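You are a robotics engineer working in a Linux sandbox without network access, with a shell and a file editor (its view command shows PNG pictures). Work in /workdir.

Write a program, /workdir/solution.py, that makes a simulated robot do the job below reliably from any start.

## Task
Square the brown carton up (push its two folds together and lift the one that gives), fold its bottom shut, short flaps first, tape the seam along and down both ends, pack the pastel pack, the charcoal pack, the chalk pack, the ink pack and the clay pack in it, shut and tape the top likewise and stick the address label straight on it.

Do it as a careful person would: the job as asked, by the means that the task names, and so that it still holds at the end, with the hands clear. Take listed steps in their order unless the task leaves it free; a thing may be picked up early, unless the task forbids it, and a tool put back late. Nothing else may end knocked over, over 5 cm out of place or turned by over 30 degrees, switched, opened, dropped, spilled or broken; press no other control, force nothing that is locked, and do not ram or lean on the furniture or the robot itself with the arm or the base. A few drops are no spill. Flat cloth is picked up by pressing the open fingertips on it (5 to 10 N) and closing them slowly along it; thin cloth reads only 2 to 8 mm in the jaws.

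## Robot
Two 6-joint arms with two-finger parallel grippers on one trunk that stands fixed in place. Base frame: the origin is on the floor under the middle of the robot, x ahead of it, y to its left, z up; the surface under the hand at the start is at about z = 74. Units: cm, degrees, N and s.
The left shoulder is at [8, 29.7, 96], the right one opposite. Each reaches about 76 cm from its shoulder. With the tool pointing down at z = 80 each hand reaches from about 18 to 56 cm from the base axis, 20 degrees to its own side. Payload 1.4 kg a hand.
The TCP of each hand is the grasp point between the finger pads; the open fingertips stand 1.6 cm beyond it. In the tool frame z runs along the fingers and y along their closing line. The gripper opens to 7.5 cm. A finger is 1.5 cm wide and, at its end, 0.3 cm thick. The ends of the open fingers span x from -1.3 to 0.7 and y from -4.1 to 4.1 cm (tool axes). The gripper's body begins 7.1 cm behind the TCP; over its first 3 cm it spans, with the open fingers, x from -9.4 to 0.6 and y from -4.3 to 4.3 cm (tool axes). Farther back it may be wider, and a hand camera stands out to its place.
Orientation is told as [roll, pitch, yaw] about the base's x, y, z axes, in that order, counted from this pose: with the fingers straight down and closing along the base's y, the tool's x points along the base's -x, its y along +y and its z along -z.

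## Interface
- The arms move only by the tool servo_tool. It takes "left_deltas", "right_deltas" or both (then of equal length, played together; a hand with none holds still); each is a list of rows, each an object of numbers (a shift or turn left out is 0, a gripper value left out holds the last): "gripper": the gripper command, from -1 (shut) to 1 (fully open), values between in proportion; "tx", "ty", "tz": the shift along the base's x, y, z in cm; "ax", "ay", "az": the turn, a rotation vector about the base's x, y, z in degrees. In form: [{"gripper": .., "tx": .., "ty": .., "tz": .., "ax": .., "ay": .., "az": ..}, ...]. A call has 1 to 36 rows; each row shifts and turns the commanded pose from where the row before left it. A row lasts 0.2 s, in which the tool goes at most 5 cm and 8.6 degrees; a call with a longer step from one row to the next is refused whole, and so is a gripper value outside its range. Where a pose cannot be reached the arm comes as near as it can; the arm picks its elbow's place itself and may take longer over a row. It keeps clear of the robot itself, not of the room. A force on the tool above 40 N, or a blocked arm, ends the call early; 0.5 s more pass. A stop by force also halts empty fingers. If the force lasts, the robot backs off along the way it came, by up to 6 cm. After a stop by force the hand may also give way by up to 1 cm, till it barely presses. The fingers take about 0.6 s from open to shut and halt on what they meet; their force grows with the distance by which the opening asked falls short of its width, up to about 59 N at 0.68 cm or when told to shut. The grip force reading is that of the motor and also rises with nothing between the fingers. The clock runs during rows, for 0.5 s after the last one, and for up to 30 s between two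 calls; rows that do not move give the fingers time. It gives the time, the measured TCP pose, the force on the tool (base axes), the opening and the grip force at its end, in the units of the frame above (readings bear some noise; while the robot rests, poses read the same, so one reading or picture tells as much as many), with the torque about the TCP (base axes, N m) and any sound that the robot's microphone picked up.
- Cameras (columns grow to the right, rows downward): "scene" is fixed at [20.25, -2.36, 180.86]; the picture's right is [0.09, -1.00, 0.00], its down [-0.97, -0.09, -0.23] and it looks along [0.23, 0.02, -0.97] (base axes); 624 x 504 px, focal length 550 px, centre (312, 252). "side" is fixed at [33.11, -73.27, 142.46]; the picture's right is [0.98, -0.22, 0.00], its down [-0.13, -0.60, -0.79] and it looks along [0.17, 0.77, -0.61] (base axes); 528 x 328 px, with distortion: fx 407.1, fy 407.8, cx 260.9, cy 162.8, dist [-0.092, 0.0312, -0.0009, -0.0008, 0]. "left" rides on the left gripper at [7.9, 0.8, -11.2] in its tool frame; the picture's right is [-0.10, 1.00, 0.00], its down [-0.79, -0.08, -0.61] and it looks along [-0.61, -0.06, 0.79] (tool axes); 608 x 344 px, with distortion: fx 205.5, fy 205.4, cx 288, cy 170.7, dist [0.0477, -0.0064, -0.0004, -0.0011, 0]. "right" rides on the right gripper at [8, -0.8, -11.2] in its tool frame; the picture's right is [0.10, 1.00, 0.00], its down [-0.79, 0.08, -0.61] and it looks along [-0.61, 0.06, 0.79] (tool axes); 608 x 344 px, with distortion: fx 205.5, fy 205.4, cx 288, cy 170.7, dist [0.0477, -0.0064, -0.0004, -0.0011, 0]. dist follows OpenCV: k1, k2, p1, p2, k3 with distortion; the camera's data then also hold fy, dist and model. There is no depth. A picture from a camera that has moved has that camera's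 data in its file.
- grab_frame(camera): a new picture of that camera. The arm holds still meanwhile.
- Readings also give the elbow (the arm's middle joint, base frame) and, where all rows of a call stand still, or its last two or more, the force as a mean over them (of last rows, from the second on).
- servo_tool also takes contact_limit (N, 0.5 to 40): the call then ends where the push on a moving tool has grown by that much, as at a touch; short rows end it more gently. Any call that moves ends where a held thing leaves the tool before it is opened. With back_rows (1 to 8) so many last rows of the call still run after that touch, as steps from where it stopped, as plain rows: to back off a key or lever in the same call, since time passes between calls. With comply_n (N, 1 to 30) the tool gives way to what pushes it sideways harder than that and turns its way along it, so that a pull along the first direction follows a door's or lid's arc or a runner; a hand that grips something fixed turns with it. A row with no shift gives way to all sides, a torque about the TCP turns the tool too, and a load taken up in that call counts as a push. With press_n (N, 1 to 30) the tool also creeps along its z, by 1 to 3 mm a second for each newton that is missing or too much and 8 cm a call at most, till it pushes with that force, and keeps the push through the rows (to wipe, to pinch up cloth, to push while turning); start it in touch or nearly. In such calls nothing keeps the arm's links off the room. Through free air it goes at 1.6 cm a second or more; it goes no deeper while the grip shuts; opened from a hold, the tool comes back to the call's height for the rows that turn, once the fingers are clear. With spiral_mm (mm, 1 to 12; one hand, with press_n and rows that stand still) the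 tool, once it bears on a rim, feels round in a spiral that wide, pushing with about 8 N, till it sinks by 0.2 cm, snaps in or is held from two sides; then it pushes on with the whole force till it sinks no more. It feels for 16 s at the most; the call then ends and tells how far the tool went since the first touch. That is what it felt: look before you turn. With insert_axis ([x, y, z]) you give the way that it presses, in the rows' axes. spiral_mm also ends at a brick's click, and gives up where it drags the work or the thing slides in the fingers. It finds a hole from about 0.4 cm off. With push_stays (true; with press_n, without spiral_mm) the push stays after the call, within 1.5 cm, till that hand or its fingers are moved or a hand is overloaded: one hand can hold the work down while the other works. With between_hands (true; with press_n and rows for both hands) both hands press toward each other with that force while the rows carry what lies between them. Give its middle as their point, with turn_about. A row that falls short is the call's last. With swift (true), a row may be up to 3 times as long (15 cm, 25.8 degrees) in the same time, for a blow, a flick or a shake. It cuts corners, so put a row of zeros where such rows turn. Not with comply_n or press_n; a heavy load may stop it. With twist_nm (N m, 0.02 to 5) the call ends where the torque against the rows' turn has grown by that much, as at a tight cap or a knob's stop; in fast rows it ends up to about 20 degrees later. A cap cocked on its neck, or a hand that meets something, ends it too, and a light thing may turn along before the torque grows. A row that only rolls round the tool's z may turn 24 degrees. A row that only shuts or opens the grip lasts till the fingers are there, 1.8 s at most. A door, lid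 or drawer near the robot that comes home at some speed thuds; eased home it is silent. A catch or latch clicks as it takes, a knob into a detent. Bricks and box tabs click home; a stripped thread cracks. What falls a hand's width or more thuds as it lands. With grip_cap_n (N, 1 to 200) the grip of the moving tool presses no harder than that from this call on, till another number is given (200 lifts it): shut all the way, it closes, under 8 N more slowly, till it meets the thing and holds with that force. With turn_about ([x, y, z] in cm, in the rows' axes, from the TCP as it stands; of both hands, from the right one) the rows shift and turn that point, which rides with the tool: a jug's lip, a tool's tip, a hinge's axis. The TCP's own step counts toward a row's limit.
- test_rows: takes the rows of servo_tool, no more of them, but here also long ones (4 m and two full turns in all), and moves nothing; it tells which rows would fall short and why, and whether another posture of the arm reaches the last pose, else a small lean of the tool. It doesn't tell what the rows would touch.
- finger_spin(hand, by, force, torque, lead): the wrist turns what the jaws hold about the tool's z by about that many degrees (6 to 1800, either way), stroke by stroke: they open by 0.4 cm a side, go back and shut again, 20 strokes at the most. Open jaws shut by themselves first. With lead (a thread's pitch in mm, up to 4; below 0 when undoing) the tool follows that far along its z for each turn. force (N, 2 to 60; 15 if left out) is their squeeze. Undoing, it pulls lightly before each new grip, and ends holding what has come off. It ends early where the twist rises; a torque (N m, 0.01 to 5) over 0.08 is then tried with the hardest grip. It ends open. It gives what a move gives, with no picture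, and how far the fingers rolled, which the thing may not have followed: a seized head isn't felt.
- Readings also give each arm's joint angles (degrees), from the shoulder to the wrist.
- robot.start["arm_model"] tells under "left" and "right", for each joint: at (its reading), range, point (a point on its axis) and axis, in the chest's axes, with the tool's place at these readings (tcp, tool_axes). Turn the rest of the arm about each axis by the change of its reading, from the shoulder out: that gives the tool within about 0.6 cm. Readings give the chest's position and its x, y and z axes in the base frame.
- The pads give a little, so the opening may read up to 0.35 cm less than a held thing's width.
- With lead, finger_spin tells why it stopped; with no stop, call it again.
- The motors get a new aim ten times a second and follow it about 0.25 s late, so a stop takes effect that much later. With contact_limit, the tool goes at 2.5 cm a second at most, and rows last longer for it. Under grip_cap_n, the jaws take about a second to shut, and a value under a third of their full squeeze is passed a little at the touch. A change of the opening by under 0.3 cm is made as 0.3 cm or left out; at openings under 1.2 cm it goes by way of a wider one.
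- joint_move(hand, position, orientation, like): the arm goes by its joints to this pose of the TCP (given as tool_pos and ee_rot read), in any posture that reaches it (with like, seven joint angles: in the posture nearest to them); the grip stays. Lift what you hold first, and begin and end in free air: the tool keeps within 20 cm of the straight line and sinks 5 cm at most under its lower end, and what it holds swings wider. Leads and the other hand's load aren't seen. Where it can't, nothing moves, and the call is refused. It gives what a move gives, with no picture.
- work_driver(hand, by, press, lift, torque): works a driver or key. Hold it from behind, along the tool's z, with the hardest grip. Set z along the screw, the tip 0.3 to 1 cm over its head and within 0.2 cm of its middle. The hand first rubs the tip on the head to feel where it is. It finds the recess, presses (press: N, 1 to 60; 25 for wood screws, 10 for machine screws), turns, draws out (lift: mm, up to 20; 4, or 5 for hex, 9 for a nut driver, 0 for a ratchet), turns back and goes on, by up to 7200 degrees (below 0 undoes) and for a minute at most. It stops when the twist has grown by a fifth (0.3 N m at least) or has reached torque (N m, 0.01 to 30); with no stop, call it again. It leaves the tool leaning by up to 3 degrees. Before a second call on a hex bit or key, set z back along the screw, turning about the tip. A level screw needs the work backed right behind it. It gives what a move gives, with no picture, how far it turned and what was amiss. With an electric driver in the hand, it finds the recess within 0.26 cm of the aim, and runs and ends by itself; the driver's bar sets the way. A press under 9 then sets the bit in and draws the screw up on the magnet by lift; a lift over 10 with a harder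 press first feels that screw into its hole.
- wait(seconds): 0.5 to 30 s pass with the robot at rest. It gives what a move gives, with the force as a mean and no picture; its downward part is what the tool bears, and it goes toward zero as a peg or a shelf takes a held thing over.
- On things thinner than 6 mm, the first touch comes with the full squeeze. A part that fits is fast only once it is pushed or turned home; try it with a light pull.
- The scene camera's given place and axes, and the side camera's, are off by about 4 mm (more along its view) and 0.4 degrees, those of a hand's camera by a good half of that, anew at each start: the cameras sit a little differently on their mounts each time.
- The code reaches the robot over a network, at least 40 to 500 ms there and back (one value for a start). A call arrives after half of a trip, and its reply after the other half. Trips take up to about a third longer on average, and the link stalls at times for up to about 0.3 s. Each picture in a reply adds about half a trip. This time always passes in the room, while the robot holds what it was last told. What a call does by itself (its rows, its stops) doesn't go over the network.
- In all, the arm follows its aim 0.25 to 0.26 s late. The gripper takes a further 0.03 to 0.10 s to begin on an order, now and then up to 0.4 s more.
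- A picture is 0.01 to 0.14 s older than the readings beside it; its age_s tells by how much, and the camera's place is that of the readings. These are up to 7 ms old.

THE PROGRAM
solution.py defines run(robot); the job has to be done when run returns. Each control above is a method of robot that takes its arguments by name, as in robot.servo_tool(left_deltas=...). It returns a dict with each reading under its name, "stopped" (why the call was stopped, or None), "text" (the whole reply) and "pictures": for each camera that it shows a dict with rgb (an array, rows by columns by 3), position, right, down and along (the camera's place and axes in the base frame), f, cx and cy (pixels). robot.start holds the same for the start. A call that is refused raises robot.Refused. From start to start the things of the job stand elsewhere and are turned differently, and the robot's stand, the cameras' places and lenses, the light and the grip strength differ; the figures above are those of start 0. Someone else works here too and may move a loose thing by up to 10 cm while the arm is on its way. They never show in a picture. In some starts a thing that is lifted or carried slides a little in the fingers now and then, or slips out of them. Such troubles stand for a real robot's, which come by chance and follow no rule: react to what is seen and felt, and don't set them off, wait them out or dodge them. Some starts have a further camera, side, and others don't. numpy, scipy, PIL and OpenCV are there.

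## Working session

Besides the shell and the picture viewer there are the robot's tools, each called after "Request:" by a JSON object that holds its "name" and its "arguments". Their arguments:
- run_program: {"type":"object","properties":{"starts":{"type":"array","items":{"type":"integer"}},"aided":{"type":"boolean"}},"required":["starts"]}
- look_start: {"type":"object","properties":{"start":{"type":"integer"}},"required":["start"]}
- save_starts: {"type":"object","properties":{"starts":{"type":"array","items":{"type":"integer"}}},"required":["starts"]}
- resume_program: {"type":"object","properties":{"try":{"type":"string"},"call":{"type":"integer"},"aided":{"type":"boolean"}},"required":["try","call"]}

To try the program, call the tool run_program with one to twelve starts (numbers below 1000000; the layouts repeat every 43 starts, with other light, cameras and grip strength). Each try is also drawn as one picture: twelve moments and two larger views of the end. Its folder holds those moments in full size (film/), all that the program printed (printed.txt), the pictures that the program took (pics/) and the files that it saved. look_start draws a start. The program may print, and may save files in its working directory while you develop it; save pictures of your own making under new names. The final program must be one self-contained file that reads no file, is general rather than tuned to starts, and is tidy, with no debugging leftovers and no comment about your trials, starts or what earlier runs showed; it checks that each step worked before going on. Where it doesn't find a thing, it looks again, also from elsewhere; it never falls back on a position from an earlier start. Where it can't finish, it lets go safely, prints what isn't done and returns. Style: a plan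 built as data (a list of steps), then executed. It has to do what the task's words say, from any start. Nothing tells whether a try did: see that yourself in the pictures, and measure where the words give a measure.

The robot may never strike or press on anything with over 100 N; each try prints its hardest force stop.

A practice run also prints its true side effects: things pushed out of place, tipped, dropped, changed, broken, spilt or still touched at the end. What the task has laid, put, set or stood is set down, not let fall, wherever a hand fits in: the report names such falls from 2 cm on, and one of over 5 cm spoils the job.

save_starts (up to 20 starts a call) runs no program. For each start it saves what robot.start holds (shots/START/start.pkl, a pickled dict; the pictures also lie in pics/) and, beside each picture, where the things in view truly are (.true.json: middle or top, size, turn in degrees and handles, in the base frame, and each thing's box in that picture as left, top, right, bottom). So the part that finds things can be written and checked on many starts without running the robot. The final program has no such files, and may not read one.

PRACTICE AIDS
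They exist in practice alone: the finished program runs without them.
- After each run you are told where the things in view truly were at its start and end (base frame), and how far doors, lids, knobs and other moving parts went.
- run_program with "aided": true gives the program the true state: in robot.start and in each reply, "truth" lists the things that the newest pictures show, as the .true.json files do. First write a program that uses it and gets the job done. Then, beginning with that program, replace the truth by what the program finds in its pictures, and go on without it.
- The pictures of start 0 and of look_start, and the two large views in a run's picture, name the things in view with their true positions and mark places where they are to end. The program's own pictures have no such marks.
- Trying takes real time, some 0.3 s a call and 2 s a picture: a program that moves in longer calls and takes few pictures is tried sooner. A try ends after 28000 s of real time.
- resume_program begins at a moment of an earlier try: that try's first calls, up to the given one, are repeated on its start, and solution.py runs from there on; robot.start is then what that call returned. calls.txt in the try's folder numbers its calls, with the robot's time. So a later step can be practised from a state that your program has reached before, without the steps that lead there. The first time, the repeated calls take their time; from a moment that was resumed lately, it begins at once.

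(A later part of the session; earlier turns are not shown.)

```bash
cd /workdir; cat parts/p2_sight.py parts/p3_things.py
```

```text
# ---------------------------------------------------------------- pictures

# Hues as (log red/green, log blue/green), counted from the blue mat's.
HUES = {
    "mat": [(0, 0), (0.08, -0.03), (-0.06, 0.04)],
    "grey": [(0.24, -0.17), (0.32, -0.25)],
    "brown": [(0.48, -0.48), (0.56, -0.58)],
    "orange": [(0.7, -0.72), (0.82, -0.95), (0.92, -1.3)],
    "yellow": [(0.42, -0.9), (0.5, -1.3)],
    "red": [(0.72, -0.3), (1.0, -0.34), (1.35, -0.5)],
    "green": [(0.05, -0.42), (-0.15, -0.56), (-0.35, -0.72)],
    "blue": [(0.1, 0.17), (0, 0.3), (-0.12, 0.45)],
}
COLOURS = list(HUES) + ["dark", "white", "hidden"]
HIDDEN = COLOURS.index("hidden")
MAT_TONE = vec(-0.25, 0.16, 4.7)
CORNERS = np.array([(x, y, z) for x in (-1, 1) for y in (-1, 1) for z in (-1, 1)])


def colour_map(rgb):
    """For each pixel, its place in COLOURS."""
    log = np.log(cv2.GaussianBlur(rgb.astype(np.float32), (0, 0), 0.6) + 4)
    tone = np.stack([log[..., 0] - log[..., 1], log[..., 2] - log[..., 1], log.mean(-1)], -1)
    mat = (norm(tone[..., :2] - MAT_TONE[:2]) < 0.2) & (tone[..., 2] > 3.8)
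    tone -= np.median(tone[mat], 0) if mat.sum() > 3000 else MAT_TONE
    colours = np.argmin([np.min([np.hypot(tone[..., 0] - a, tone[..., 1] - b) for a, b in hues], 0) for hues in HUES.values()], 0)
    mat = (norm(tone[..., :2]) < 0.1).astype(np.float32)
    light = tone[..., 2] - cv2.blur(mat * tone[..., 2], (51, 51)) / (cv2.blur(mat, (51, 51)) + 0.02)
    grey = colours == COLOURS.index("grey")
    colours[grey & (light < -0.3)] = COLOURS.index("dark")
    colours[grey & (light > 0.3)] = COLOURS.index("white")
    return colours.astype(np.uint8)


def corners(solid):
    centre, rotation, half = solid
    return centre + (CORNERS * half) @ rotation.T


def hand_parts(pose, width):
    """The fingers and the gripper's body as convex sets of points."""
    finger = np.array([(x, y, z) for z, wide, thick in ((1.8, 1.2, 0.5), (-4.5, 7, 2.4), (-7.1, 9, 2.4))
                       for x in (0.9, -wide) for y in (width / 2 - 0.15, width / 2 + thick)])
    body = corners(block((-4.4, 0, -8.6), (5.2, 5.5, 1.7)))
    return [pose[0] + part @ pose[1].T for part in (finger, finger * (1, -1, 1), body)]


class View:
    """A picture sorted into colours, with the robot's own arms blanked."""

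    def __init__(self, picture, rig=None, offset=0):
        self.origin = picture["position"] + offset * np.ones(3)
        self.axes = Rotation.from_matrix(np.array([picture[name] for name in ("right", "down", "along")])).as_matrix()
        self.focal = vec(picture["f"], picture.get("fy", picture["f"]))
        self.centre = vec(picture["cx"], picture["cy"])
        self.rgb = picture["rgb"]
        if "dist" in picture:
            matrix = np.array([(self.focal[0], 0, self.centre[0]), (0, self.focal[1], self.centre[1]), (0, 0, 1)])
            self.rgb = cv2.undistort(self.rgb, matrix, vec(*picture["dist"]))
        self.colours = colour_map(self.rgb)
        hidden = (self.rgb.max(-1) == 0).astype(np.uint8) if "dist" in picture else np.zeros_like(self.colours)
        for hand in SIDE if rig else ():
            pose = rig.pose(hand)
            hidden |= self.outline(hand_parts(pose, rig.width(hand)))
            if norm(pose[0] - self.origin) > 15:
                centres, radii = arm_balls(hand, inverse(hand, *pose)[0], hand_balls(0)[-4:])
                for pixel, depth, radius in zip(self.project(centres), self.depth(centres), radii + 1):
                    if depth > radius:
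                        cv2.circle(hidden, tuple(pixel.astype(int).tolist()), int(self.focal[0] * radius / depth), 1, -1)
        self.colours[hidden > 0] = HIDDEN

    def depth(self, points):
        return (points - self.origin) @ self.axes[2]

    def project(self, points):
        local = (points - self.origin) @ self.axes.T
        return self.centre + self.focal * np.clip(local[..., :2] / np.maximum(local[..., 2:], 0.5), -20, 20)

    def on_level(self, pixels, z):
        """Where the sight lines of pixels meet a height."""
        rays = np.concatenate([(pixels - self.centre) / self.focal, np.ones_like(pixels[..., :1])], -1) @ self.axes
        return self.origin + rays * (z - self.origin[2]) / np.minimum(rays[..., 2:], -1e-3)

    def weights(self, other=0.0, **weights):
        return np.array([weights.get(name, 0 if name == "hidden" else other) for name in COLOURS], np.float32)[self.colours]

    def colour_at(self, points):
        pixels = self.project(points).round().astype(int)
        inside = ((pixels >= 0) & (pixels < self.colours.shape[::-1])).all(-1)
        pixels = pixels * inside[..., None]
        return np.array(COLOURS)[np.where(inside, self.colours[pixels[..., 1], pixels[..., 0]], HIDDEN)]

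    def outline(self, parts):
        """The pixels that convex sets of points cover."""
        mask = np.zeros_like(self.colours)
        for part in parts:
            if self.depth(part).max() > 1:
                cv2.fillConvexPoly(mask, cv2.convexHull((self.project(part) * 16).round().astype(np.int32)), 1, shift=4)
        return mask

    def blank(self, *solids):
        self.colours[self.outline([corners(solid) for solid in solids]) > 0] = HIDDEN

    def share(self, parts, *colours):
        """The part of an outline's visible pixels that has one of these colours, and their number."""
        seen = self.colours[(self.outline(parts) > 0) & (self.colours != HIDDEN)]
        return np.isin(seen, [COLOURS.index(name) for name in colours]).sum() / max(len(seen), 1), len(seen)

    def patches(self, z, least, *colours):
        """The points, at a height, of each patch of these colours that covers so many square cm; largest first."""
        mask = np.isin(self.colours, [COLOURS.index(name) for name in colours]).astype(np.uint8)
        mask = cv2.morphologyEx(cv2.morphologyEx(mask, cv2.MORPH_OPEN, np.ones((2, 2))), cv2.MORPH_CLOSE, np.ones((3, 3)))
        count, labels, stats, _ = cv2.connectedComponentsWithStats(mask)
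        found = []
        for label in 1 + np.flatnonzero(stats[1:, 4] > 12):
            points = self.on_level(np.argwhere(labels == label)[:, ::-1].astype(float), z)
            area = np.sum(self.depth(points) ** 3) / self.focal.prod() / (self.origin[2] - z)
            if area > least:
                found.append((area, points))
        return [points for _, points in sorted(found, key=lambda item: -item[0])]

    def spots(self, z, apart, *colours):
        """The thickest spots of these colours, at a height and so far apart."""
        mask = np.isin(self.colours, [COLOURS.index(name) for name in colours]).astype(np.uint8)
        thickness = cv2.distanceTransform(cv2.morphologyEx(mask, cv2.MORPH_CLOSE, np.ones((2, 2))), cv2.DIST_L2, 5)
        rows, columns = np.nonzero((thickness >= cv2.dilate(thickness, np.ones((7, 7)))) & (thickness > 1.5))
        points = self.on_level(np.stack([columns, rows], -1).astype(float), z)
        sizes, found = thickness[rows, columns] * self.depth(points) / self.focal[0], []
        for i in np.argsort(-sizes):
            if 0.45 < sizes[i] < 5 and all(norm(points[i, :2] - other) > apart for other in found):
                found.append(points[i, :2])
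        return found

    def fit(self, layers, starts, steps):
        """The values with which a shape best covers its colours, and its score.

        Each layer is a function from values to convex parts, with a weight for each pixel.
        """
        def cost(values):
            return -sum(cv2.sumElems(cv2.copyTo(weights, self.outline(shape(values))))[0] for shape, weights in layers)

        def refine(values, scale):
            simplex = values + scale * np.vstack([np.zeros(len(steps)), np.diag(steps)])
            return minimize(cost, values, method="Nelder-Mead", options=dict(initial_simplex=simplex, xatol=0.1 * scale, fatol=1e9)).x

        best = min((refine(values, 1) for values in sorted((vec(*start) for start in starts), key=cost)[:4]), key=cost)
        best = refine(refine(best, 0.5), 0.25)
        return best, -cost(best)

# ---------------------------------------------------------------- the things; a place is (x, y, yaw)

PACKS = {"pastel": ("orange", vec(8.5, 5.6, 2.4)), "charcoal": ("dark", vec(10, 4, 2.2)),
         "chalk": ("green", vec(8.2, 5.2, 2.8)), "ink": ("blue", vec(6.2, 4.2, 4)), "clay": ("red", vec(7, 4.5, 2.4))}
LABEL, LABEL_Z = vec(11.4, 7.6, 0), 81.5
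GUN_Z, ROLL, ROLLER, GUN_WEIGHT_AT = 76.9, vec(13, 2.6, 0), vec(23.5, -3.5, 0), vec(11, 1, 0)
HALF_LONG, HALF_SHORT, FLAP, WALL = 11.2, 7.7, 7.5, 9.4


def on(place, local, z=0):
    """Points given in a place's own axes, their heights counted from z."""
    return vec(place[0], place[1], z) + np.asarray(local) @ turn(Z, place[2]).T


def standing(place, size, floor=TABLE):
    return block((place[0], place[1], floor + size[2] / 2), vec(*size) / 2, turn(Z, place[2]))


def disc(centre, radius, low, high):
    return np.array([centre + vec(radius * cos(a), radius * sin(a), z) for a in range(0, 360, 20) for z in (low, high)])


def flat_shape(place):
    return [corners(standing(place, (37.5, 24.7, 0.8)))]


def gun_handle(place):
    return [on(place, corners(block((0.3, 0, 0), (6.3, 1.15, 1.5))), GUN_Z), on(place, disc(ROLL, 3.6, 2.7, 2.8), GUN_Z)]


def gun_roll(place):
    return [on(place, disc(ROLL, 5.3, -2.4, 2.4), GUN_Z)]


def label_shape(place, z=LABEL_Z):
    return [corners(standing(place, LABEL, z))]


def middle(points):
    return points[:, :2].mean(0)


def find_flat(view, near=None):
    """The place of the flat carton; its yaw runs along its length, to the left."""
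    weights = view.weights(brown=1, mat=-1)
    spots = [near[:2]] if near is not None else [middle(p) for p in view.patches(TABLE, 60, "brown") if middle(p)[0] < 70]
    starts = [(x + dx, y + dy, yaw) for x, y in spots[:3] for dx in (-4, 0, 4) for dy in (-4, 0, 4) for yaw in range(50, 131, 10)]
    if starts:
        place = view.fit([(flat_shape, weights)], starts, (2, 2, 5))[0]
        if view.share(flat_shape(place), "brown")[0] > 0.85:
            return place
    return None


def find_pack(view, name, likely, floor=TABLE):
    """The place of a pack that lies flat at a height, at a spot that is likely."""
    colour, size = PACKS[name]

    def shape(place, grown=0):
        return [corners(standing(place, size + (grown, grown, 0), floor))]

    def band(place):
        return [on(place, size * [(x, y, 1) for x in (0.14, 0.42) for y in (-0.46, 0.46)], floor)]

    body = view.weights(-1, **{"grey": 0.3, "white": 0.3, "brown": -0.7, colour: 1})
    layers = [(shape, 1.3 * body), (lambda place: shape(place, 1.6), -0.3 * body), (band, view.weights(white=0.7, **{colour: -0.7}))]
    best, best_mark = None, 0.55
    for x, y in [spot for spot in view.spots(floor + size[2], 4, colour) if likely(spot)][:8]:
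        starts = [(x + d * cos(yaw), y + d * sin(yaw), yaw) for yaw in range(0, 360, 20) for d in (0, 1.5, 3)]
        place = view.fit(layers, starts, (1, 1, 8))[0]
        (own, count), (wide, wide_count) = (view.share(shape(place, grown), colour, "white", "grey") for grown in (0, 2.4))
        spill = (wide * wide_count - own * count) / max(wide_count - count, 1)
        mark = min(own, 3 * view.share(shape(place), colour)[0], 0.2 + view.share(band(place), "white", "grey")[0],
                   1.3 * count / max(view.outline(shape(place)).sum(), 1)) - 0.6 * max(spill - 0.25, 0)
        if mark > best_mark:
            best, best_mark = place, mark
    return best


def find_gun(view, near=None):
    """The place of the tape gun's handle; its yaw points to the nose."""
    layers = [(gun_handle, view.weights(-1, red=1)), (gun_roll, view.weights(-1, red=0.5, orange=1, yellow=0.5, brown=0.4))]
    spots = [middle(patch) for patch in view.patches(GUN_Z + 2, 8, "red")]
    starts = [(*(spot - turn(Z, yaw)[:2] @ part), yaw) for spot in spots for part in (0 * ROLL, ROLL) for yaw in range(-180, 180, 15)]
    starts = starts if near is None else [near] + [start for start in starts if norm(near[:2] - start[:2]) < 14]
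    if starts:
        place = view.fit(layers, starts, (1, 1, 5))[0]
        (red, count), (roll, _) = view.share(gun_handle(place)[:1], "red"), view.share(gun_roll(place), "red", "orange", "brown")
        if red > 0.7 and roll > 0.7 and count > 0.4 * view.outline(gun_handle(place)[:1]).sum() > 0:
            return place
    return None


def find_label(view, z=LABEL_Z, near=None):
    """The place of the address label; its yaw runs along its length."""
    weights = view.weights(-1, white=1, grey=-0.2, dark=-0.5)
    best, best_mark = None, 0.45
    for patch in view.patches(z, 25, "white"):
        x, y = middle(patch)
        if np.ptp(patch, axis=0).max() > 20 or (norm(near[:2] - (x, y)) > 14 if near is not None else not (45 < x < 95 and -45 < y < 5)):
            continue
        place = view.fit([(lambda p: label_shape(p, z), weights)], [(x, y, yaw) for yaw in range(-90, 90, 10)], (1, 1, 5))[0]
        rim = on(place, [(x, y, 0) for x in range(-2, 7) for y in (-4.8, 4.8)], z)
        mark = view.share(label_shape(place, z), "white", "grey")[0] - np.mean(view.colour_at(rim) == "white")
        if mark > best_mark:
            best, best_mark = vec(place[0], place[1], wrap(place[2], 180)), mark
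    return best



def find_room(view):
    """The table's front edge, and solids for the wall, the board and the cloth."""
    patches = view.patches(TABLE, 40, "mat")
    if not patches:
        raise Failed("the table is not in view")
    mat = np.vstack([patch for patch in patches if abs(middle(patch)[1] - 5) < 50 and 15 < middle(patch)[0] < 95])
    front, left = np.percentile(mat[:, 0], 0.3), np.percentile(mat[:, 1], 99.8)
    lines = np.arange(0, 31, 3)
    ends = np.array([np.max(mat[abs(mat[:, 1] - y) < 1, 0], initial=55) for y in lines])
    slope = np.median([(ends[j] - ends[i]) / (lines[j] - lines[i]) for j in range(len(lines)) for i in range(j)])
    board = (np.median(ends - slope * lines), 0, -np.degrees(np.arctan(np.clip(slope, -0.3, 0.3))))
    solids = {"wall": block((50, max(left, 40) + 6, 110), (90, 5, 60)),
              "board": block(on(board, (5, 12, 95)), (5, 32, 21), turn(Z, board[2]))}
    cloth = [patch for patch in view.patches(TABLE + 2, 25, "yellow") if middle(patch)[1] < -30]
    low, high = np.percentile(cloth[0], (0.5, 99.5), axis=0) if cloth else (vec(35, -70, 76), vec(65, -42, 76))
    solids["cloth"] = block((low + high) / 2, (high - low) / 2 + (0, 0, 3))
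    return front, solids


def fingertips(pose, shift):
    cuts = [[(x, y * half, z) for x in (0.55, -wide) for y in (-1, 1)] for z, wide, half in ((1.4, 0.5, 0.3), (-1.2, 2.2, 0.9), (-4.4, 5.5, 1.6))]
    return [pose[0] + vec(*shift, 0) + np.array(a + b) @ pose[1].T for a, b in zip(cuts, cuts[1:])]


def find_fingertips(view, pose):
    """How far from their reading the picture shows shut fingertips."""
    near = view.outline([disc(pose[0] + 1.6 * pose[1][:, 2], 4, 0, 0)])
    weights = view.weights(-1, dark=1, grey=1) * near
    starts = [(x, y) for x in range(-2, 3) for y in range(-2, 3)]
    shift = view.fit([(lambda s: fingertips(pose, s), weights)], starts, (0.5, 0.5))[0]
    return vec(*shift, 0) if norm(shift) < 2.6 and view.share(fingertips(pose, shift), "dark", "grey")[0] > 0.8 else None


def around(place, distance):
    return lambda spot: norm(spot - place[:2]) < distance
```

```bash
cd /workdir; cat parts/p4_job.py parts/p7_packs.py; cat dev/dv.py dev/mock.py
```

```text
# ---------------------------------------------------------------- looking round

TIP = vec(0, 0, 1.6)
PARKED = {"left": (vec(11, 11, 99), turn(Z, -80) @ DOWN), "right": (vec(11, -47, 99), turn(Z, -80) @ DOWN)}


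def leaning(towards, lean, roll=0):
    """Tool axes with the fingers leant from straight down towards a heading; unrolled, the camera is underneath."""
    return turn(Z, towards) @ turn(Y, -lean) @ DOWN @ turn(Z, roll)


def margin(hand, *poses):
    return inverse(hand, np.array([pose[0] for pose in poses]), np.array([pose[1] for pose in poses]))[1].min()


class Job(Rig):
    """The robot with what it knows of the things."""

    def __init__(self, robot):
        super().__init__(robot)
        self.offset, self.front, self.places = np.zeros(3), None, {}
        self.solids["wall"] = block((50, 47, 110), (90, 5, 60))
        self.solids["things"] = block((60, 0, TABLE), (45, 70, 8))

    def view(self, camera="scene"):
        picture = self.call("grab_frame", camera=camera)["pictures"][camera]
        return View(picture, self, self.offset if camera == "scene" else 0)

    def park(self, *hands):
        for hand in hands or SIDE:
            if norm(self.aim[hand][0] - PARKED[hand][0]) > 3:
                self.travel(hand, PARKED[hand])

    def room(self, hand, poses, width=0, ignore=()):
        """The least joint margin and the least gap of an arm at these poses."""
        q, margins = inverse(hand, np.array([pose[0] for pose in poses]), np.array([pose[1] for pose in poses]))
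        return margins.min(), self.clearance(hand, q, width, ignore, other=False).min() if margins.min() > 0 else 0

    def note(self, name, place):
        """Keeps a thing's place, and its bulk as something to keep clear of."""
        self.places[name] = place
        if name in PACKS:
            self.solids[name] = standing(place, PACKS[name][1])
        elif name == "flat":
            self.solids["carton"] = standing(place, (37.5, 25, 1.2))
        elif name == "label":
            self.solids["feeder"] = standing((*on(place, (2.6, 0, 0))[:2], place[2]), (12, 12, LABEL_Z - TABLE))
        elif name == "gun":
            self.solids["gun handle"] = standing((*on(place, (1, 0, 0))[:2], place[2]), (14, 2.4, 4.5))
            self.solids["gun roll"] = standing((*on(place, ROLL)[:2], place[2]), (10, 10, 5.8))
            self.solids["gun nose"] = standing((*on(place, (21, -2, 0))[:2], place[2]), (7.5, 5.5, 5.8))

    def on_table(self, spot):
        return self.front < spot[0] < self.front + 55 and -25 < spot[1] < 55 and all(
            block_distance(self.solids[name], at_height(spot, TABLE + 2)) > -1 for name in ("wall", "board"))

    def seek(self, view, name):
        """Looks for a thing on the table, and notes it. Tells whether it was seen."""
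        if name in PACKS:
            view.blank(*[(centre, axes, half + 0.8) for key, (centre, axes, half) in self.solids.items() if key.startswith(("feeder", "gun"))])
            place = find_pack(view, name, self.on_table)
        else:
            place = {"flat": find_flat, "label": find_label, "gun": find_gun}[name](view)
        if place is not None:
            self.note(name, place)
        return place is not None

    def forget(self, name):
        self.solids = {key: solid for key, solid in self.solids.items() if not key.startswith(name)}


def align_camera(job):
    """Shows the scene camera the fingertips of both hands, and takes out how far off it sees them."""
    shifts = []
    for x in (39, 45):
        for hand, side in SIDE.items():
            job.travel(hand, placing(TIP, vec(x, 7 * side, 85), leaning(-30 * side, 62, -90 * side)), width=0, hold=2)
        view = job.view()
        shifts += [shift for hand in SIDE for shift in [find_fingertips(view, job.pose(hand))] if shift is not None]
    if shifts:
        job.offset = job.offset - np.median(shifts, 0)


def survey(job):
    """Finds the room and all the things."""
    job.park()
    job.front, solids = find_room(job.view())
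    job.solids.update(solids)
    align_camera(job)
    job.park()
    view = job.view()
    job.forget("things")
    for name in ("flat", "label", "gun", *PACKS):
        job.seek(view, name)


# ---------------------------------------------------------------- the packs

PAD = vec(-0.3, 0, 0.9)


def pack_pose(top, yaw, pitch=0, roll=0):
    return placing(PAD, top - Z, turn(Z, yaw) @ turn(X, roll) @ turn(Y, -pitch) @ DOWN)


def pack_opening(name):
    return min(PACKS[name][1][1] + 2.6, OPEN)


def pack_grasp(job, name, place):
    """The most upright (yaw, pitch, roll) with which the left hand can take a pack, if there is one."""
    top = at_height(place, TABLE + PACKS[name][1][2])
    grasps = [(place[2] + flip, pitch, roll) for pitch in (0, 5, -5, 10, -10, 15, -15) for roll in (0, 5, -5, 10, -10) for flip in (0, 180)]
    for grasp in sorted(grasps, key=lambda g: abs(g[1]) + 2 * abs(g[2])):
        pose = pack_pose(top, *grasp)
        joints, gap = job.room("left", [pose, backed(pose, 5)], pack_opening(name), (name, "table"))
        if joints > 6 and gap > 0.4:
            return grasp
    return None


def footprint(place, size, grown=0):
    """Points that cover a thing's outline just over the table."""
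    return on(place, [(x * (size[0] / 2 + grown), y * (size[1] / 2 + grown), 1) for x in np.linspace(-1, 1, 5) for y in (-1, 0, 1)], TABLE)


def gap_to(job, points, ignore=()):
    return min(block_distance(solid, points).min() for name, solid in job.solids.items() if not name.startswith(("table", *ignore)))


def drag(job, name, unwanted=()):
    """Draws a pack, with a fingertip on its top, to where it can be taken and is out of the way."""
    place, size = job.places[name], PACKS[name][1]
    goals = []
    for x in np.arange(job.front + 7, 60, 2):
        for y in range(-6, 44, 2):
            way = [footprint(place + f * vec(x - place[0], y - place[1], 0), size) for f in np.linspace(0.3, 1, 6)]
            if 24 < norm(vec(x, y) - arm_base("left")[:2]) < 47 and all(block_distance(solid, way[-1]).min() > 1 for solid in unwanted):
                cost = norm(place[:2] - (x, y)) + 8 * max(0, 3.5 - gap_to(job, way[-1], (name,)))
                goals.append((cost + 12 * max(0, 1 - gap_to(job, np.vstack(way), (name,))), x, y))
    top, outward = at_height(place, TABLE + size[2]), heading(at_height(place, 0) - arm_base("left"))
    holds = [(top - inward * turn(Z, outward) @ X, leaning(outward + aside, lean, roll)) for inward in (0, 1.2)
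             for lean in (10, 20, 30, 40, 47, 54, 60) for aside in (0, 30, -30, 70) for roll in (0, 90, -90)]

    def free(pose):
        joints, gap = job.room("left", [pose, shifted(pose, 3 * Z)], 0, (name,))
        return joints > 6 and gap > 0.4

    starts = [placing(TIP, *hold) for hold in holds if free(placing(TIP, *hold))]
    for _, x, y in sorted(goals)[:80] if starts else ():
        way = vec(x - place[0], y - place[1], 0)
        start = next((pose for pose in starts if free(shifted(pose, way))), None)
        if start and pack_grasp(job, name, place + way):
            end = shifted(start, way)
            job.travel("left", shifted(start, 3 * Z), width=0, hold=1)
            job.settle("left", start[0] + 3 * Z, 0.4, 1)
            job.line("left", start, pushing("left", start, TIP, -5 * Z), speed=1.5)
            job.line("left", *[pushing("left", pose, TIP, 2 * unit(way) - 5 * Z) for pose in (start, end)], speed=1.5, hold=1)
            job.line("left", end, shifted(end, 4 * Z), speed=1.5)
            job.note(name, place + way)
            return int(np.degrees(np.arccos(-start[1][2, 2]))), round(start[1][2, 1], 1)
    raise Failed(f"the {name} pack cannot be drawn near")


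def seize_pack(job, name):
    """Takes a pack from the table, having looked at it from close by."""
    size, hand = PACKS[name][1], "left"
    for look in range(4):
        grasp = pack_grasp(job, name, job.places[name])
        if grasp is None:
            return False
        pose = pack_pose(at_height(job.places[name], TABLE + size[2]), *grasp)
        if look and moved < 1.5:
            break
        job.travel(hand, backed(pose, 4.5), width=pack_opening(name), hold=2)
        place = find_pack(job.view(hand), name, around(job.places[name], 15))
        if place is None:
            return False
        moved = norm(place[:2] - job.places[name][:2])
        job.note(name, place)
    over = backed(pose, 2.8)
    job.line(hand, shifted(over, job.aim[hand][0] - job.pose(hand)[0]), speed=1.5, hold=1)
    job.settle(hand, over[0], 0.2)
    job.shift(hand, pose[0] - over[0], speed=1.2, hold=1)
    job.settle(hand, pose[0], 0.35, 1)
    job.grip(hand, 0, grip_cap_n=12)
    if abs(job.width(hand) - size[1]) < 0.5:
        job.forget(name)
        return True
    job.grip(hand, OPEN)
    job.line(hand, backed(pose, 5))
    return False
"""dev layer: loads the parts into one namespace, adds logging, truth and checkpoints"""
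import glob, pickle, os, sys, time
for _f in sorted(glob.glob('/workdir/parts/p*.py')): exec(compile(open(_f).read(),_f,'exec'),globals())
np.set_printoptions(precision=2,suppress=True,linewidth=220)
V=vec
class DRig(Job):
    def __init__(s,robot,n=0):
        Job.__init__(s,robot); s.n=n; s.truth={}; s.k=0; s.heed(robot.start); s.log=[]; s.tag=''
    def __getstate__(s): return {k:v for k,v in s.__dict__.items() if k!='robot'}
    def heed(s,r):
        for t in r.get('truth') or []: s.truth[t['name']]=t
    def call(s,control,**kw):
        s.n+=1; r=Rig.call(s,control,**kw); s.heed(r)
        for l in r.get('text','').split('\n'):
            if any(w in l.lower() for w in ('sound','heard','micro')): print('   SOUND [%d]'%s.n,l[:200])
        if control=='servo_tool' and 'out of reach' in r['text']: print('   !! [%d]'%s.n,[l[:200] for l in r['text'].split('\n') if 'out of reach' in l])
        elif r.get('stopped') and 'contact_limit' not in kw: print('   !! [%d]'%s.n,r['stopped'][:110])
        return r
    def route(s,h,goal,width,ignore):
        w=Rig.route(s,h,goal,width,ignore); q=np.array([np.interp(np.linspace(0,3,31),range(4),j) for j in w.T]).T; c=s.clearance(h,q,width,ignore)
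        if c[3:-3].min()<2: print('   route',h,'[%d] clearance'%s.n,c[::3].round(1))
        return w
    def show(s,h,tag=''):
        p,R=s.pose(h); q,m=inverse(h,*s.aim[h])
        print(f"[{s.n}] {tag} {h[0]} t{s.reading['clock']} p{p.round(1)} e{(p-s.aim[h][0]).round(1)} r{turn_between(s.aim[h][1],R).round(0)} m{m:.0f} F{s.force(h)} w{s.width(h)}")
    def pic(s,cam,name=''):
        r=s.call('grab_frame',camera=cam); P=r['pictures'][cam]; s.k+=1; name=f'p{s.k:03d}_{name}_{cam}'
        cv2.imwrite(name+'.png',P['rgb'][:,:,::-1])
        pickle.dump(dict(P=P,r={k:v for k,v in s.reading.items() if k not in('pictures','arm_model')},truth=r.get('truth'),aim=dict(s.aim),offset=s.offset,places=dict(s.places),n=s.n),open(name+'.pkl','wb'))
        return P
    def view(s,camera='scene'):
        P=s.pic(camera,s.tag); return View(P,s,s.offset if camera=='scene' else 0)
    def save(s,name,extra=None):
        pickle.dump((s,extra),open(f'ck_{name}.pkl','wb')); print('CHECKPOINT',name,'call',s.n,'t',s.reading['clock'])
    def box(s,tag='',cam='scene'):
        r=s.call('grab_frame',camera=cam); T={t['name']:t for t in r['truth']}
        W={k:V(*T[n]['centre']) for k,n in (('f','brown carton'),('b','brown carton back wall'),('l','brown carton left wall'),('r','brown carton right wall')) if n in T}
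        ax=[T[n]['axis'] for n in T if n.endswith('wall')]
        fl=' '.join('%s%s%d'%(k[13],k.split()[3][0],round(t['now'])) for k,t in sorted(T.items()) if k.endswith('flap') and abs(t['now'])>1.5)
        c=(W['f']+W['b'])/2 if 'f' in W and 'b' in W else (W['l']+W['r'])/2 if 'l' in W and 'r' in W else None
        yaw=T['brown carton']['yaw']%180 if 'brown carton' in T else None
        if tag is not None: print(tag,'c',None if c is None else c.round(1),'yaw',yaw,'axis',ax[:1],'shear',s.truth['brown carton left wall']['now'],fl,'F',s.force('left').round(),s.force('right').round())
        return c,yaw
    def world(s):
        for k,t in s.truth.items():
            if k.endswith('pack') or k in('red tape gun','label feeder'):
                s.solids[k.split()[-2] if 'gun' not in k else 'gun']=block(t['centre'],V(*t['size'])/2,turn(Z,t['yaw']))
def old(robot,path):
    sys.path.insert(0,'/workdir/dev'); o=pickle.load(open('/workdir/runs/'+path,'rb'))
    s=DRig.__new__(DRig); s.robot=type('R',(),{'start':o.r}); Rig.__init__(s,s.robot); s.robot=robot; s.aim=dict(o.cmd); s.n=o.n; s.truth=o.truth; s.k=0; return s
def resume(robot,path):
    s,extra=pickle.load(open('/workdir/runs/'+path,'rb')); s.robot=robot; s.k=0; return s,extra
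import contextlib, traceback
@contextlib.contextmanager
def logged():
    with open('log.txt','w',buffering=1) as f, contextlib.redirect_stdout(f):
        try: yield
        except Exception: traceback.print_exc(file=f)
def true_place(g,k):
    t=g.truth.get({'label':'address label','gun':'red tape gun','flat':'brown carton'}.get(k,k+' pack'))
    if t is None: return None
    if k=='gun': return V(*t['handles'][0][:2],t['yaw'])
    if k=='flat': return V(*(V(*t['centre'])+7.5*V(cos(t['yaw']),sin(t['yaw']),0))[:2],t['yaw']+180)
    return V(*t['centre'][:2],t['yaw']+90)
def err(g,k,p=None):
    t=true_place(g,k); p=g.places.get(k) if p is None else p
    return None if t is None or p is None else V(*(p-t)[:2],wrap(p[2]-t[2],180)).round(1)
"""kinematic stand-in for the robot: checks row limits, reach and arm-arm gaps"""
from showcol import *
class Mock:
    class Refused(Exception): pass
    def __init__(s,n,pic=None):
        s.S=shot(n); s.start=s.S; g=Rig(s); s.P={h:g.pose(h) for h in SIDE}; s.w={h:7.5 for h in SIDE}; s.t=0; s.pic=pic; s.calls=0; s.min={}; s.held={}; s.job=None; s.notes=[]
    def reply(s,text='',**k):
        r=dict(clock=round(s.t,1),stopped=None,text=text,truth=[],**k)
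        for h in SIDE:
            r.update({h+'_tool_pos':list(s.P[h][0]),h+'_ee_rot':list(Rotation.from_matrix(s.P[h][1]@DOWN.T).as_euler('xyz',degrees=True)),h+'_width':max(s.w[h],s.held.get(h,0)),h+'_force':[0,0,0],h+'_finger_force':0})
        return r
    def wait(s,seconds): s.t+=seconds; return s.reply()
    def grab_frame(s,camera):
        s.t+=0.4; return s.reply(pictures={camera:s.pic if s.pic and camera=='scene' else s.S['pictures'][camera]})
    def servo_tool(s,left_deltas=None,right_deltas=None,**k):
        D={h:d for h,d in(('left',left_deltas),('right',right_deltas)) if d}; n=len(next(iter(D.values()))); assert 1<=n<=36; s.t+=0.8+0.2*n; s.calls+=1
        for i in range(n):
            for h,d in D.items():
                r=d[i]; t=V(r['tx'],r['ty'],r['tz']); a=V(r['ax'],r['ay'],r['az']); assert norm(t)<=5 and norm(a)<=8.6,(t,a)
                P=(s.P[h][0]+t,Rotation.from_rotvec(a,degrees=True).as_matrix()@s.P[h][1]); q,m=inverse(h,*P)
                if m<-0.05: s.notes.append('REACH %s %s q%s'%(h,P[0].round(),q.round())); return s.reply('out of reach')
                s.P[h]=P
                if 'gripper' in r: s.w[h]=(r['gripper']+1)*3.75
        return s.reply()
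```

```bash
cd /workdir/dev; for f in stage_a.py stage_a2.py stage_b3.py s_c.py s_d.py; do echo "#### $f"; cat $f; done; cat ../runs/037_start39/solution.py
```

```text
#### stage_a.py
from rig import *
def square(g,c,yaw,W=3.5,l0=15,hh=0.3,al=20,dx=0):
    ang=lambda: g.truth['brown carton left wall']['now']
    Rc=rot(Z,yaw+90); u=Rc@-Y; c=V(c[0],c[1],74)+Rc@X*dx
    OL=V(-0.3,W/2,1.6); OR=V(-0.3,0,1.6); OFF={'left':OL,'right':OR}
    def tip(h): p,R=g.pose(h); return p+R@OFF[h]
    RL=lambda a,p=0: Rc@rot(X,-a)@rot(Y,-p)@R0; RR=lambda a: Rc@rot(X,a)@R0
    def L(p,R,F=(0,0,0),o=OL): return g.push('left',p-R@o,R,V(*F),at=p)
    def Rt(p,R,F=(0,0,0)): return g.push('right',p-R@OR,R,V(*F),at=p)
    def state(tag):
        g.call('grab_frame',camera='scene'); T=g.truth
        print(tag,'ang',ang(),'lw',T['brown carton left wall']['centre'],T['brown carton']['yaw'],'tipL',tip('left'),'tipR',tip('right'),'gap %.1f'%np.linalg.norm(tip('left')-tip('right')),'F',g.r['left_force'],g.r['stopped'] or '')
    a=c-u*12; b=c+u*27.3
    g.go2(L(a+Z*7,RL(l0)),Rt(b+Z*7,RR(0)),gl=W/3.75-1,gr=-1,hold=2)
    ea,eb=a+Z*7-tip('left'),b+Z*7-tip('right'); ea[2]=eb[2]=0
    g.go2(L(a+ea-Z*1.2,RL(l0)),Rt(b+eb-Z*1.2,RR(0)),v=1.2,hold=2)
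    za,zb=tip('left')[2],tip('right')[2]
    def both(pl,pr,la,F,dr=1,**k):
        d=pr-pl; d/=np.linalg.norm(d)
        g.go2(L(pl,RL(la),d*F),Rt(pr,RR(0),-d*F-Z*dr),v=1,w=3,hold=1,**k)
    g.by('left',Z*1.0)
    for k in range(8):
        e=za+hh-tip('left')[2]
        if e<0.07: break
        g.by('left',Z*min(e,0.35),hold=1)
    a=tip('left'); b=a+u*37.4; b[2]=zb+0.1; print('steps',k,'h %.2f'%(a[2]-za),end=' ')
    g.go('right',*Rt(b,RR(0),-u*3-Z*1),v=1,hold=1)
    both(a,b,l0,7)
    a,b=tip('left'),tip('right'); g0=np.linalg.norm(a-b); print('table %.2f %.2f  tips %.2f %.2f gap %.1f'%(za,zb,a[2],b[2],g0),end=' ')
    t=np.radians(al); p=a+u*37*(1-np.cos(t))+Z*37*np.sin(t)
    both(p,b,l0+al+10,8); s=''
    for F in (8,10,12,14,16,18,20,22,24):
        both(p,b,l0+al+10,F); s+=' %d:%.0f/%.1f'%(F,ang(),np.linalg.norm(tip('left')-tip('right'))-g0)
        if ang()>8 or g.r['stopped']: break
    print(s,g.r['stopped'] or '')
    if ang()<8:
        both(p,b,l0+al+10,7); both(a+Z*.3,b,l0,5); both(a-u+Z*.5,b+u,l0,0)
        g.go2(L(a-u+Z*7,RL(l0)),Rt(b+u+Z*7,RR(0)))
        return False
    g.save('gave'); state('gave')
    b0=b.copy(); b0[2]=zb+0.8
    pitch=np.clip((c[0]-34)*2,0,30)
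    def left(th,b,fr,ft=None,dr=0):
        t=np.radians(th); B=b-u*15.3; r=-np.cos(t)*u+np.sin(t)*Z; P=B+(22.2+dr)*r+Z*.2
        d=b-P; D=np.linalg.norm(d); F=(min(12,50*D/330/np.sin(t))*d/D if ft is None else ft*(np.sin(t)*u+np.cos(t)*Z))-fr*r
        k=min(1,(th-35)/45)
        R=RL(min(60,90-th/2),pitch*k)
        return L(P,R,F,OL*(1-k)+k*V(-0.3,0,1.6-W/2/np.tan(t/2))),F
    for th,sh,lr in ((50,3,4),(65,8,15),(82,12,28)):
        b=b0-u*sh
        P,F=left(th,b,2)
        g.go2(P,Rt(b,RR(lr),-u*(F@u)),v=1.5,w=3); state(th)
    b=tip('right'); b[2]=zb+0.2
    g.go2(left(86,b,5,1.5)[0],Rt(b,RR(30),-u*1.5)); state('press')
    g.go('right',g.cmd['right'][0]+u*6+Z*5,v=2); g.by('right',u*14+Z*9); state('away')
    for th in (100,120,137):
        g.go('left',*left(th,b,4,1.5)[0],v=2,w=4); state(th)
    for th,fr,dr in ((120,2,0),(100,1,0),(97,0,4)):
        g.go('left',*left(th,b,fr,0,dr)[0],v=2,w=4)
    g.by('left',-u*5,v=1.5,hold=2); state('free')
    g.save('sq')
    return True
#### stage_a2.py
from rig import *
def bend(g,c,yaw,zb,W=3.5):
    ang=lambda: g.truth['brown carton left wall']['now']
    Rc=rot(Z,yaw+90); u=Rc@-Y
    OL=V(-0.3,W/2,1.6); OR=V(-0.3,0,1.6); OFF={'left':OL,'right':OR}
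    def tip(h,o=None): p,R=g.pose(h); return p+R@(OFF[h] if o is None else o)
    RL=lambda a,p=0: Rc@rot(X,-a)@rot(Y,-p)@R0; RR=lambda a,p=0: Rc@rot(X,a)@rot(Y,-p)@R0
    def L(p,R,F=(0,0,0),o=OL): return g.push('left',p-R@o,R,V(*F),at=p)
    def Rt(p,R,F=(0,0,0),o=OR): return g.push('right',p-R@o,R,V(*F),at=p)
    def state(tag):
        if tag in (50,65,80,'press','cage',105,122): return
        g.call('grab_frame',camera='scene'); T=g.truth
        print(tag,'ang',ang(),'lw',T['brown carton left wall']['centre'],T['brown carton']['yaw'],'tipL',tip('left'),'tipR',tip('right'),'F',g.r['left_force'],g.r['right_force'],g.r['stopped'] or '')
    b0=tip('right'); b0[2]=zb+0.9
    pitch=np.clip((c[0]-34)*2,0,25)
    seat=lambda a: V(-0.3,0,1.6-W/2/np.tan(np.radians(a)/2))
    rad=lambda th: -np.cos(np.radians(th))*u+np.sin(np.radians(th))*Z
    def left(th,b,fr,ft=None,dr=0):
        t=np.radians(th); B=b-u*15.3; r=rad(th); P=B+(22.2+dr)*r+Z*.2
        d=b-P; D=np.linalg.norm(d); F=(min(12,50*D/330/np.sin(t))*d/D if ft is None else ft*rad(th+90))-fr*r
        k=min(1,(th-35)/45)
        R=RL(min(60,90-th/2),pitch*k)
        return L(P,R,F,OL*(1-k)+k*seat(th)),F
    for th,sh,lr in ((50,3,4),(65,8,15),(80,13,28)):
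        b=b0-u*sh
        P,F=left(th,b,1)
        g.go2(P,Rt(b,RR(lr),-u*(F@u+1.5)),v=1.5,w=3); state(th)
    b=tip('right'); b[2]=zb+0.2
    g.go2(left(86,b,3,1.5)[0],Rt(b,RR(30),-u*1.5)); state('press')
    dr=np.linalg.norm(tip('left',seat(88))-Z*.2-(b-u*15.3))-22.2; print('dr %.2f'%dr)
    g.go('right',g.cmd['right'][0]+u*6+Z*5,v=2)
    def right(th,back=0):
        R=RR(45+(th-90)*0.3,pitch); T=b+22.2*rad(th)+Z*(.2+dr*.5)
        return Rt(T-R[:,2]*back,R,o=seat(180-th*0.8-18)+V(0,0,0.5))
    g.go('right',*right(88,7),g=W/3.75-1); g.go('right',*right(88),v=1.5); state('cage')
    for th in (105,122,138):
        g.go2(left(th,b,3,1.5,dr)[0],right(th),v=2,w=4); state(th)
    g.wait(20); state('held')
    for th in (120,100,84):
        g.go2(left(th,b,2,0,dr)[0],right(th),v=2,w=4); state(th)
    g.go2((g.cmd['left'][0]-g.cmd['left'][1][:,2]*5,None),(g.cmd['right'][0]-g.cmd['right'][1][:,2]*5,None),v=1.5,hold=2); state('free')
    g.save('sq')
#### stage_b3.py
from rig import *
def boxinfo(g,tag='',cam='scene'):
    r=g.call('grab_frame',camera=cam); T={t['name']:t for t in r['truth']}
    W={k:V(*T[n]['centre']) for k,n in (('f','brown carton'),('b','brown carton back wall'),('l','brown carton left wall'),('r','brown carton right wall')) if n in T}
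    ax=[T[n]['axis'] for n in T if n.endswith('wall')]
    fl={k[13]+k.split()[3][0]:round(t['now']) for k,t in sorted(T.items()) if k.endswith('flap') and abs(t['now'])>1.5}
    c=(W['f']+W['b'])/2 if 'f' in W and 'b' in W else (W['l']+W['r'])/2 if 'l' in W and 'r' in W else None
    yaw=None
    if 'f' in W and 'b' in W: d=W['f']-W['b']; yaw=np.degrees(np.arctan2(d[1],d[0]))-90
    elif 'brown carton' in T: yaw=T['brown carton']['yaw']
    print(tag,'c',None if c is None else np.round(c,1),'yaw',None if yaw is None else round(yaw),'axis',ax[:1],'shear',g.truth['brown carton left wall']['now'],fl,g.r['stopped'] or '')
    return c,yaw
def pinch(c,yaw,k,lead,depth=5,ang=32,off=0.5):
    Rb=rot(Z,yaw)@rot(Y,k); Rf=Rb@rot(Y,lead); R=Rf@rot(Z,-ang)@frame(X,x=Y)
    return c+Rb@V(-4.7,off,11)-Rf@X*(7.5-depth)-R[:,2]*1.6,R
def flex(k): return 2.35*(11*np.sin(np.radians(k))-4.7*np.cos(np.radians(k)))
def stand(g,c,yaw,c2,yaw2,h='left'):
    def P(depth,lead,dz=0):
        p,R=pinch(c,yaw,0,0,depth); n=rot(Z,yaw)@Y; tip=p+R[:,2]*1.6; R=rot(n,lead)@R
        return tip-R[:,2]*1.6+Z*dz,R
    g.go(h,*P(-3,22,2),g=1,hold=1); g.show(h,'pre')
    g.go(h,*P(5,14,0.5),v=1.5,hold=1); g.show(h,'in'); boxinfo(g,'in')
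    g.go(h,g=-1,hold=3); g.show(h,'shut'); boxinfo(g,'shut')
    path=[]; cur=V(0,yaw,*c,14)
    for k,a,f in ((16,max(yaw,0),0),(45,28,.6),(60,52,1),(72,72,1),(88,yaw2,1)):
        t=np.radians(k); nxt=V(k,a,*(c[:2]+(c2[:2]-c[:2])*f),77+12.5*np.sin(t)+11.2*np.cos(t),max(flex(k),6))
        n=int(np.ceil(np.abs(nxt-cur)[:2].max()/4)); path=[]
        for i in range(1,n+1):
            w=cur+(nxt-cur)*i/n; path.append(pinch(w[2:5],w[1],w[0],w[5]))
        g.play({h:path}); cur=nxt; boxinfo(g,(k,a))
    g.go(h,*pinch(V(*c2[:2],86.6),yaw2,90,8),v=1,w=3,hold=1); g.show(h,'down'); boxinfo(g,'down')
    g.go(h,*pinch(V(*c2[:2],86.4),yaw2,90,0),v=1,w=3,hold=1); g.show(h,'level'); boxinfo(g,'level')
    g.go(h,g=0,hold=3); g.go(h,*pinch(V(*c2[:2],86.4),yaw2,90,0,-3),v=2,hold=1); return boxinfo(g,'open')
#### s_c.py
from dv import *
def axes(yaw): return turn(Z,yaw)@X, turn(Z,yaw)@-Y
def short_pose(h,c,yaw,zh,th,out=0,r=5.8,pitch=10):
    A,B=axes(yaw); a=A*SIDE[h]
    lean=np.interp(th,[0,35,80,100,130,160],[4,8,40,40,28,12]); w=43-lean
    dirn=lambda t: cos(t)*Z-sin(t)*a
    hinge=V(*c[:2],zh)+a*11.2
    p=hinge+7.5*dirn(th)-(7.5-r)*dirn(max(th,w)); n=dirn(max(th,w)+90)
    R=turn(A,-pitch)@frame(-a*sin(lean)-Z*cos(lean),a)
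    o=V(np.interp(th,[45,80],[-0.7,0.4]),0,1.6)
    return placing(o,p-n*(0.2+out),R),o,n
def hold_short(h,c,yaw,zh,depth):
    A,B=axes(yaw); R=frame(B*sin(28)-Z*cos(28),-B)
    return placing(V(0,0,1.6),V(*c[:2],zh+3)+A*SIDE[h]*11.2+B*0.5-R[:,2]*(4.5-depth)/cos(28),R)
def hold_long(h,c,yaw,zh,depth,lean=38,at=7.0,side=-1):
    A,B=axes(yaw); a=A*SIDE[h]
    R=frame(-a*sin(lean)-Z*cos(lean),a)
    tip=V(*c[:2],zh+7.85-4.5)+a*at+B*side*7.7-R[:,2]*(4.5-depth)/cos(lean)
    return placing(V(0,0,1.6),tip,R)
def take(g,h,pose):
    g.travel(h,pose(-2),width=5,hold=1); g.line(h,pose(4.5),speed=2,hold=1); g.settle(h,pose(4.5)[0]); g.grip(h,0)
def short(g,h,c,yaw,zh,hold=3,r=5.8,lim=152):
    o='left' if h=='right' else 'right'; A,B=axes(yaw); a=A*SIDE[h]
    g.travel(h,short_pose(h,c,yaw,zh,0,3)[0],width=0,hold=1)
    rest=g.aim[o]; p0=g.pose(o)[0]; moved=np.zeros(3); F=8.; dr=0; side=0
    def aims(th,F):
        pose,spot,n=short_pose(h,c+moved+B*side,yaw,zh,th,r=r+dr)
        return pushing(h,pose,spot,F*n),pushing(o,rest,V(0,0,0),-0.7*F*n*(1,1,0))
    g.follow(dict(zip((h,o),zip(aims(0,0),aims(15,3.5),aims(30,6)))),speed=1.2,spin=5); goal=30
    for i in range(20):
        moved=(g.pose(o)[0]-p0)*(1,1,0)
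        d=g.spot(h,short_pose(h,c,yaw,zh,goal)[1])-(V(*c[:2],zh)+a*11.2+moved)
        th=(np.degrees(np.arctan2(-d@a,d[2]))+40)%360-38; rm=np.hypot(d@a,d[2])
        g.box('goal %d th %d r %.1f F %.1f dr %.1f'%(goal,th,rm,F,dr))
        if th>lim: break
        F=np.clip(F+0.12*(goal+8-th),3,12) if i else F; dr=np.clip(dr+0.6*(r-rm),-1.5,1.5); side=np.clip(side-0.5*d@B,-1.5,1.5)
        goal=min(th+8,lim); g.follow(dict(zip((h,o),zip(aims(goal,F)))),speed=1.2,spin=5)
    g.wait(hold); g.box('held')
    g.follow({h:[short_pose(h,c,yaw,zh,th)[0] for th in (min(130,lim-5),100)]+[short_pose(h,c,yaw,zh,80,4)[0],short_pose(h,c,yaw,zh,30,7)[0]],o:[rest]*4},speed=2)
    return g.box('free')
def shorts(g,c,yaw,zh,**k):
    g.solids['carton']=block((c[0],c[1],zh-4.8),(11.3,7.8,12.5),turn(Z,yaw))
    take(g,'left',lambda d:hold_short('left',c,yaw,zh,d)); g.box('held')
    c,yaw=short(g,"right",c,yaw,zh,**k)
    take(g,'right',lambda d:hold_long('right',c,yaw,zh,d)); g.box('held')
    g.grip('left',5); g.line('left',hold_short('left',c,yaw,zh,-2)); g.box('changed')
    return short(g,"left",c,yaw,zh,**k)
#### s_d.py
from s_c import *
LT=V(0.4,0,1.6)
def long_pose(h,c,yaw,zh,th,out=0,r=5.9):
    A,B=axes(yaw); a=A*SIDE[h]; b=B*SIDE[h]
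    dirn=lambda t: cos(t)*Z-sin(t)*b
    hinge=V(*c[:2],zh+0.35)+b*7.7+a*np.interp(th,[30,90],[0.5,4])
    w=np.interp(th,[0,90],[25,5])*SIDE[h]*(1 if h=='left' else 0.3)
    R=turn(A,-w)@frame(-a*sin(46)-Z*cos(46),a); n=dirn(th+90)
    return placing(LT,hinge+r*dirn(th)-n*(np.interp(th,[0,35],[1.3,0.4])+out),R),n,hinge,b
def longs(g,c,yaw,zh,r=5.9):
    A,B=axes(yaw)
    for h in SIDE: g.travel(h,long_pose(h,c,yaw,zh,0,2.5)[0],width=0,hold=1)
    F={h:9. for h in SIDE}; dr={h:0 for h in SIDE}
    def aim(h,th,F):
        pose,n,_,_=long_pose(h,c,yaw,zh,th,r=r+dr[h]); return pushing(h,pose,LT,F*n)
    g.follow({h:[aim(h,0,0),aim(h,10,4),aim(h,20,7)] for h in SIDE},speed=1.2,spin=5); goal=20
    for i in range(12):
        ths={}
        for h in SIDE:
            _,n,hinge,b=long_pose(h,c,yaw,zh,goal); d=g.spot(h,LT)+0.4*n-hinge
            ths[h]=np.degrees(np.arctan2(-d@b,d[2])); rm=np.hypot(d@b,d[2]); dr[h]=np.clip(dr[h]+0.6*(r-rm),-1.5,1.5)
            if i: F[h]=np.clip(F[h]+0.12*(goal+6-ths[h]),4,13)
            print('   ',h,'th %d r %.1f F %.1f'%(ths[h],rm,F[h]),end='')
        g.box(' goal %d'%goal)
        if min(ths.values())>83 or goal>=90: break
        goal=min(np.mean(list(ths.values()))+8,90); g.follow({h:[aim(h,goal,F[h])] for h in SIDE},speed=1.2,spin=5)
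    g.follow({h:[aim(h,90,11)] for h in SIDE},speed=1.2); g.wait(5); g.box('held')
    for h in SIDE: g.show(h)
    g.follow({h:[aim(h,70,0),aim(h,45,0),shifted(aim(h,40,0),Z*3+A*SIDE[h]*5)] for h in SIDE},speed=1.5,hold=2); return g.box('free')
def seam_pose(c,yaw,zh,up,at=8,lean=35):
    A,B=axes(yaw)
    return placing(LT,V(*c[:2],zh+0.55+up)+A*at,frame(-A*sin(lean)-Z*cos(lean),A))
def hold_seam(g,c,yaw,zh,F=18):
    h='left'; g.travel(h,seam_pose(c,yaw,zh,7),width=7.5,hold=1); g.line(h,seam_pose(c,yaw,zh,4.5),hold=1); g.settle(h,seam_pose(c,yaw,zh,4.5)[0]); g.box('over')
    for up,f,w in ((3,6,7.5),(2,10,6),(1,13,4.5),(0,F,4)):
        g.line(h,pushing(h,seam_pose(c,yaw,zh,up),LT,-Z*f),width=w,speed=1,hold=1); g.box(up); g.show(h)
import sys; sys.path.insert(0,'/workdir/dev')
from stage_c import *
def run(robot):
    g=resume(robot,'028_start39/ck_sq.pkl'); g.verbose=False
    try:
        g.go2((V(30,18,103),None),(V(38,-30,98),R_of([0,-20,0])))
        c,yaw=stand(g,V(33.15,2.25,85.3),11,V(38,-2,0),105)
        g.save('up'); print({k:t['centre'] for k,t in g.truth.items() if 'carton' in k})
        short(g,c,yaw%360,91.25)
        g.save('short')
    finally: g.done()
```

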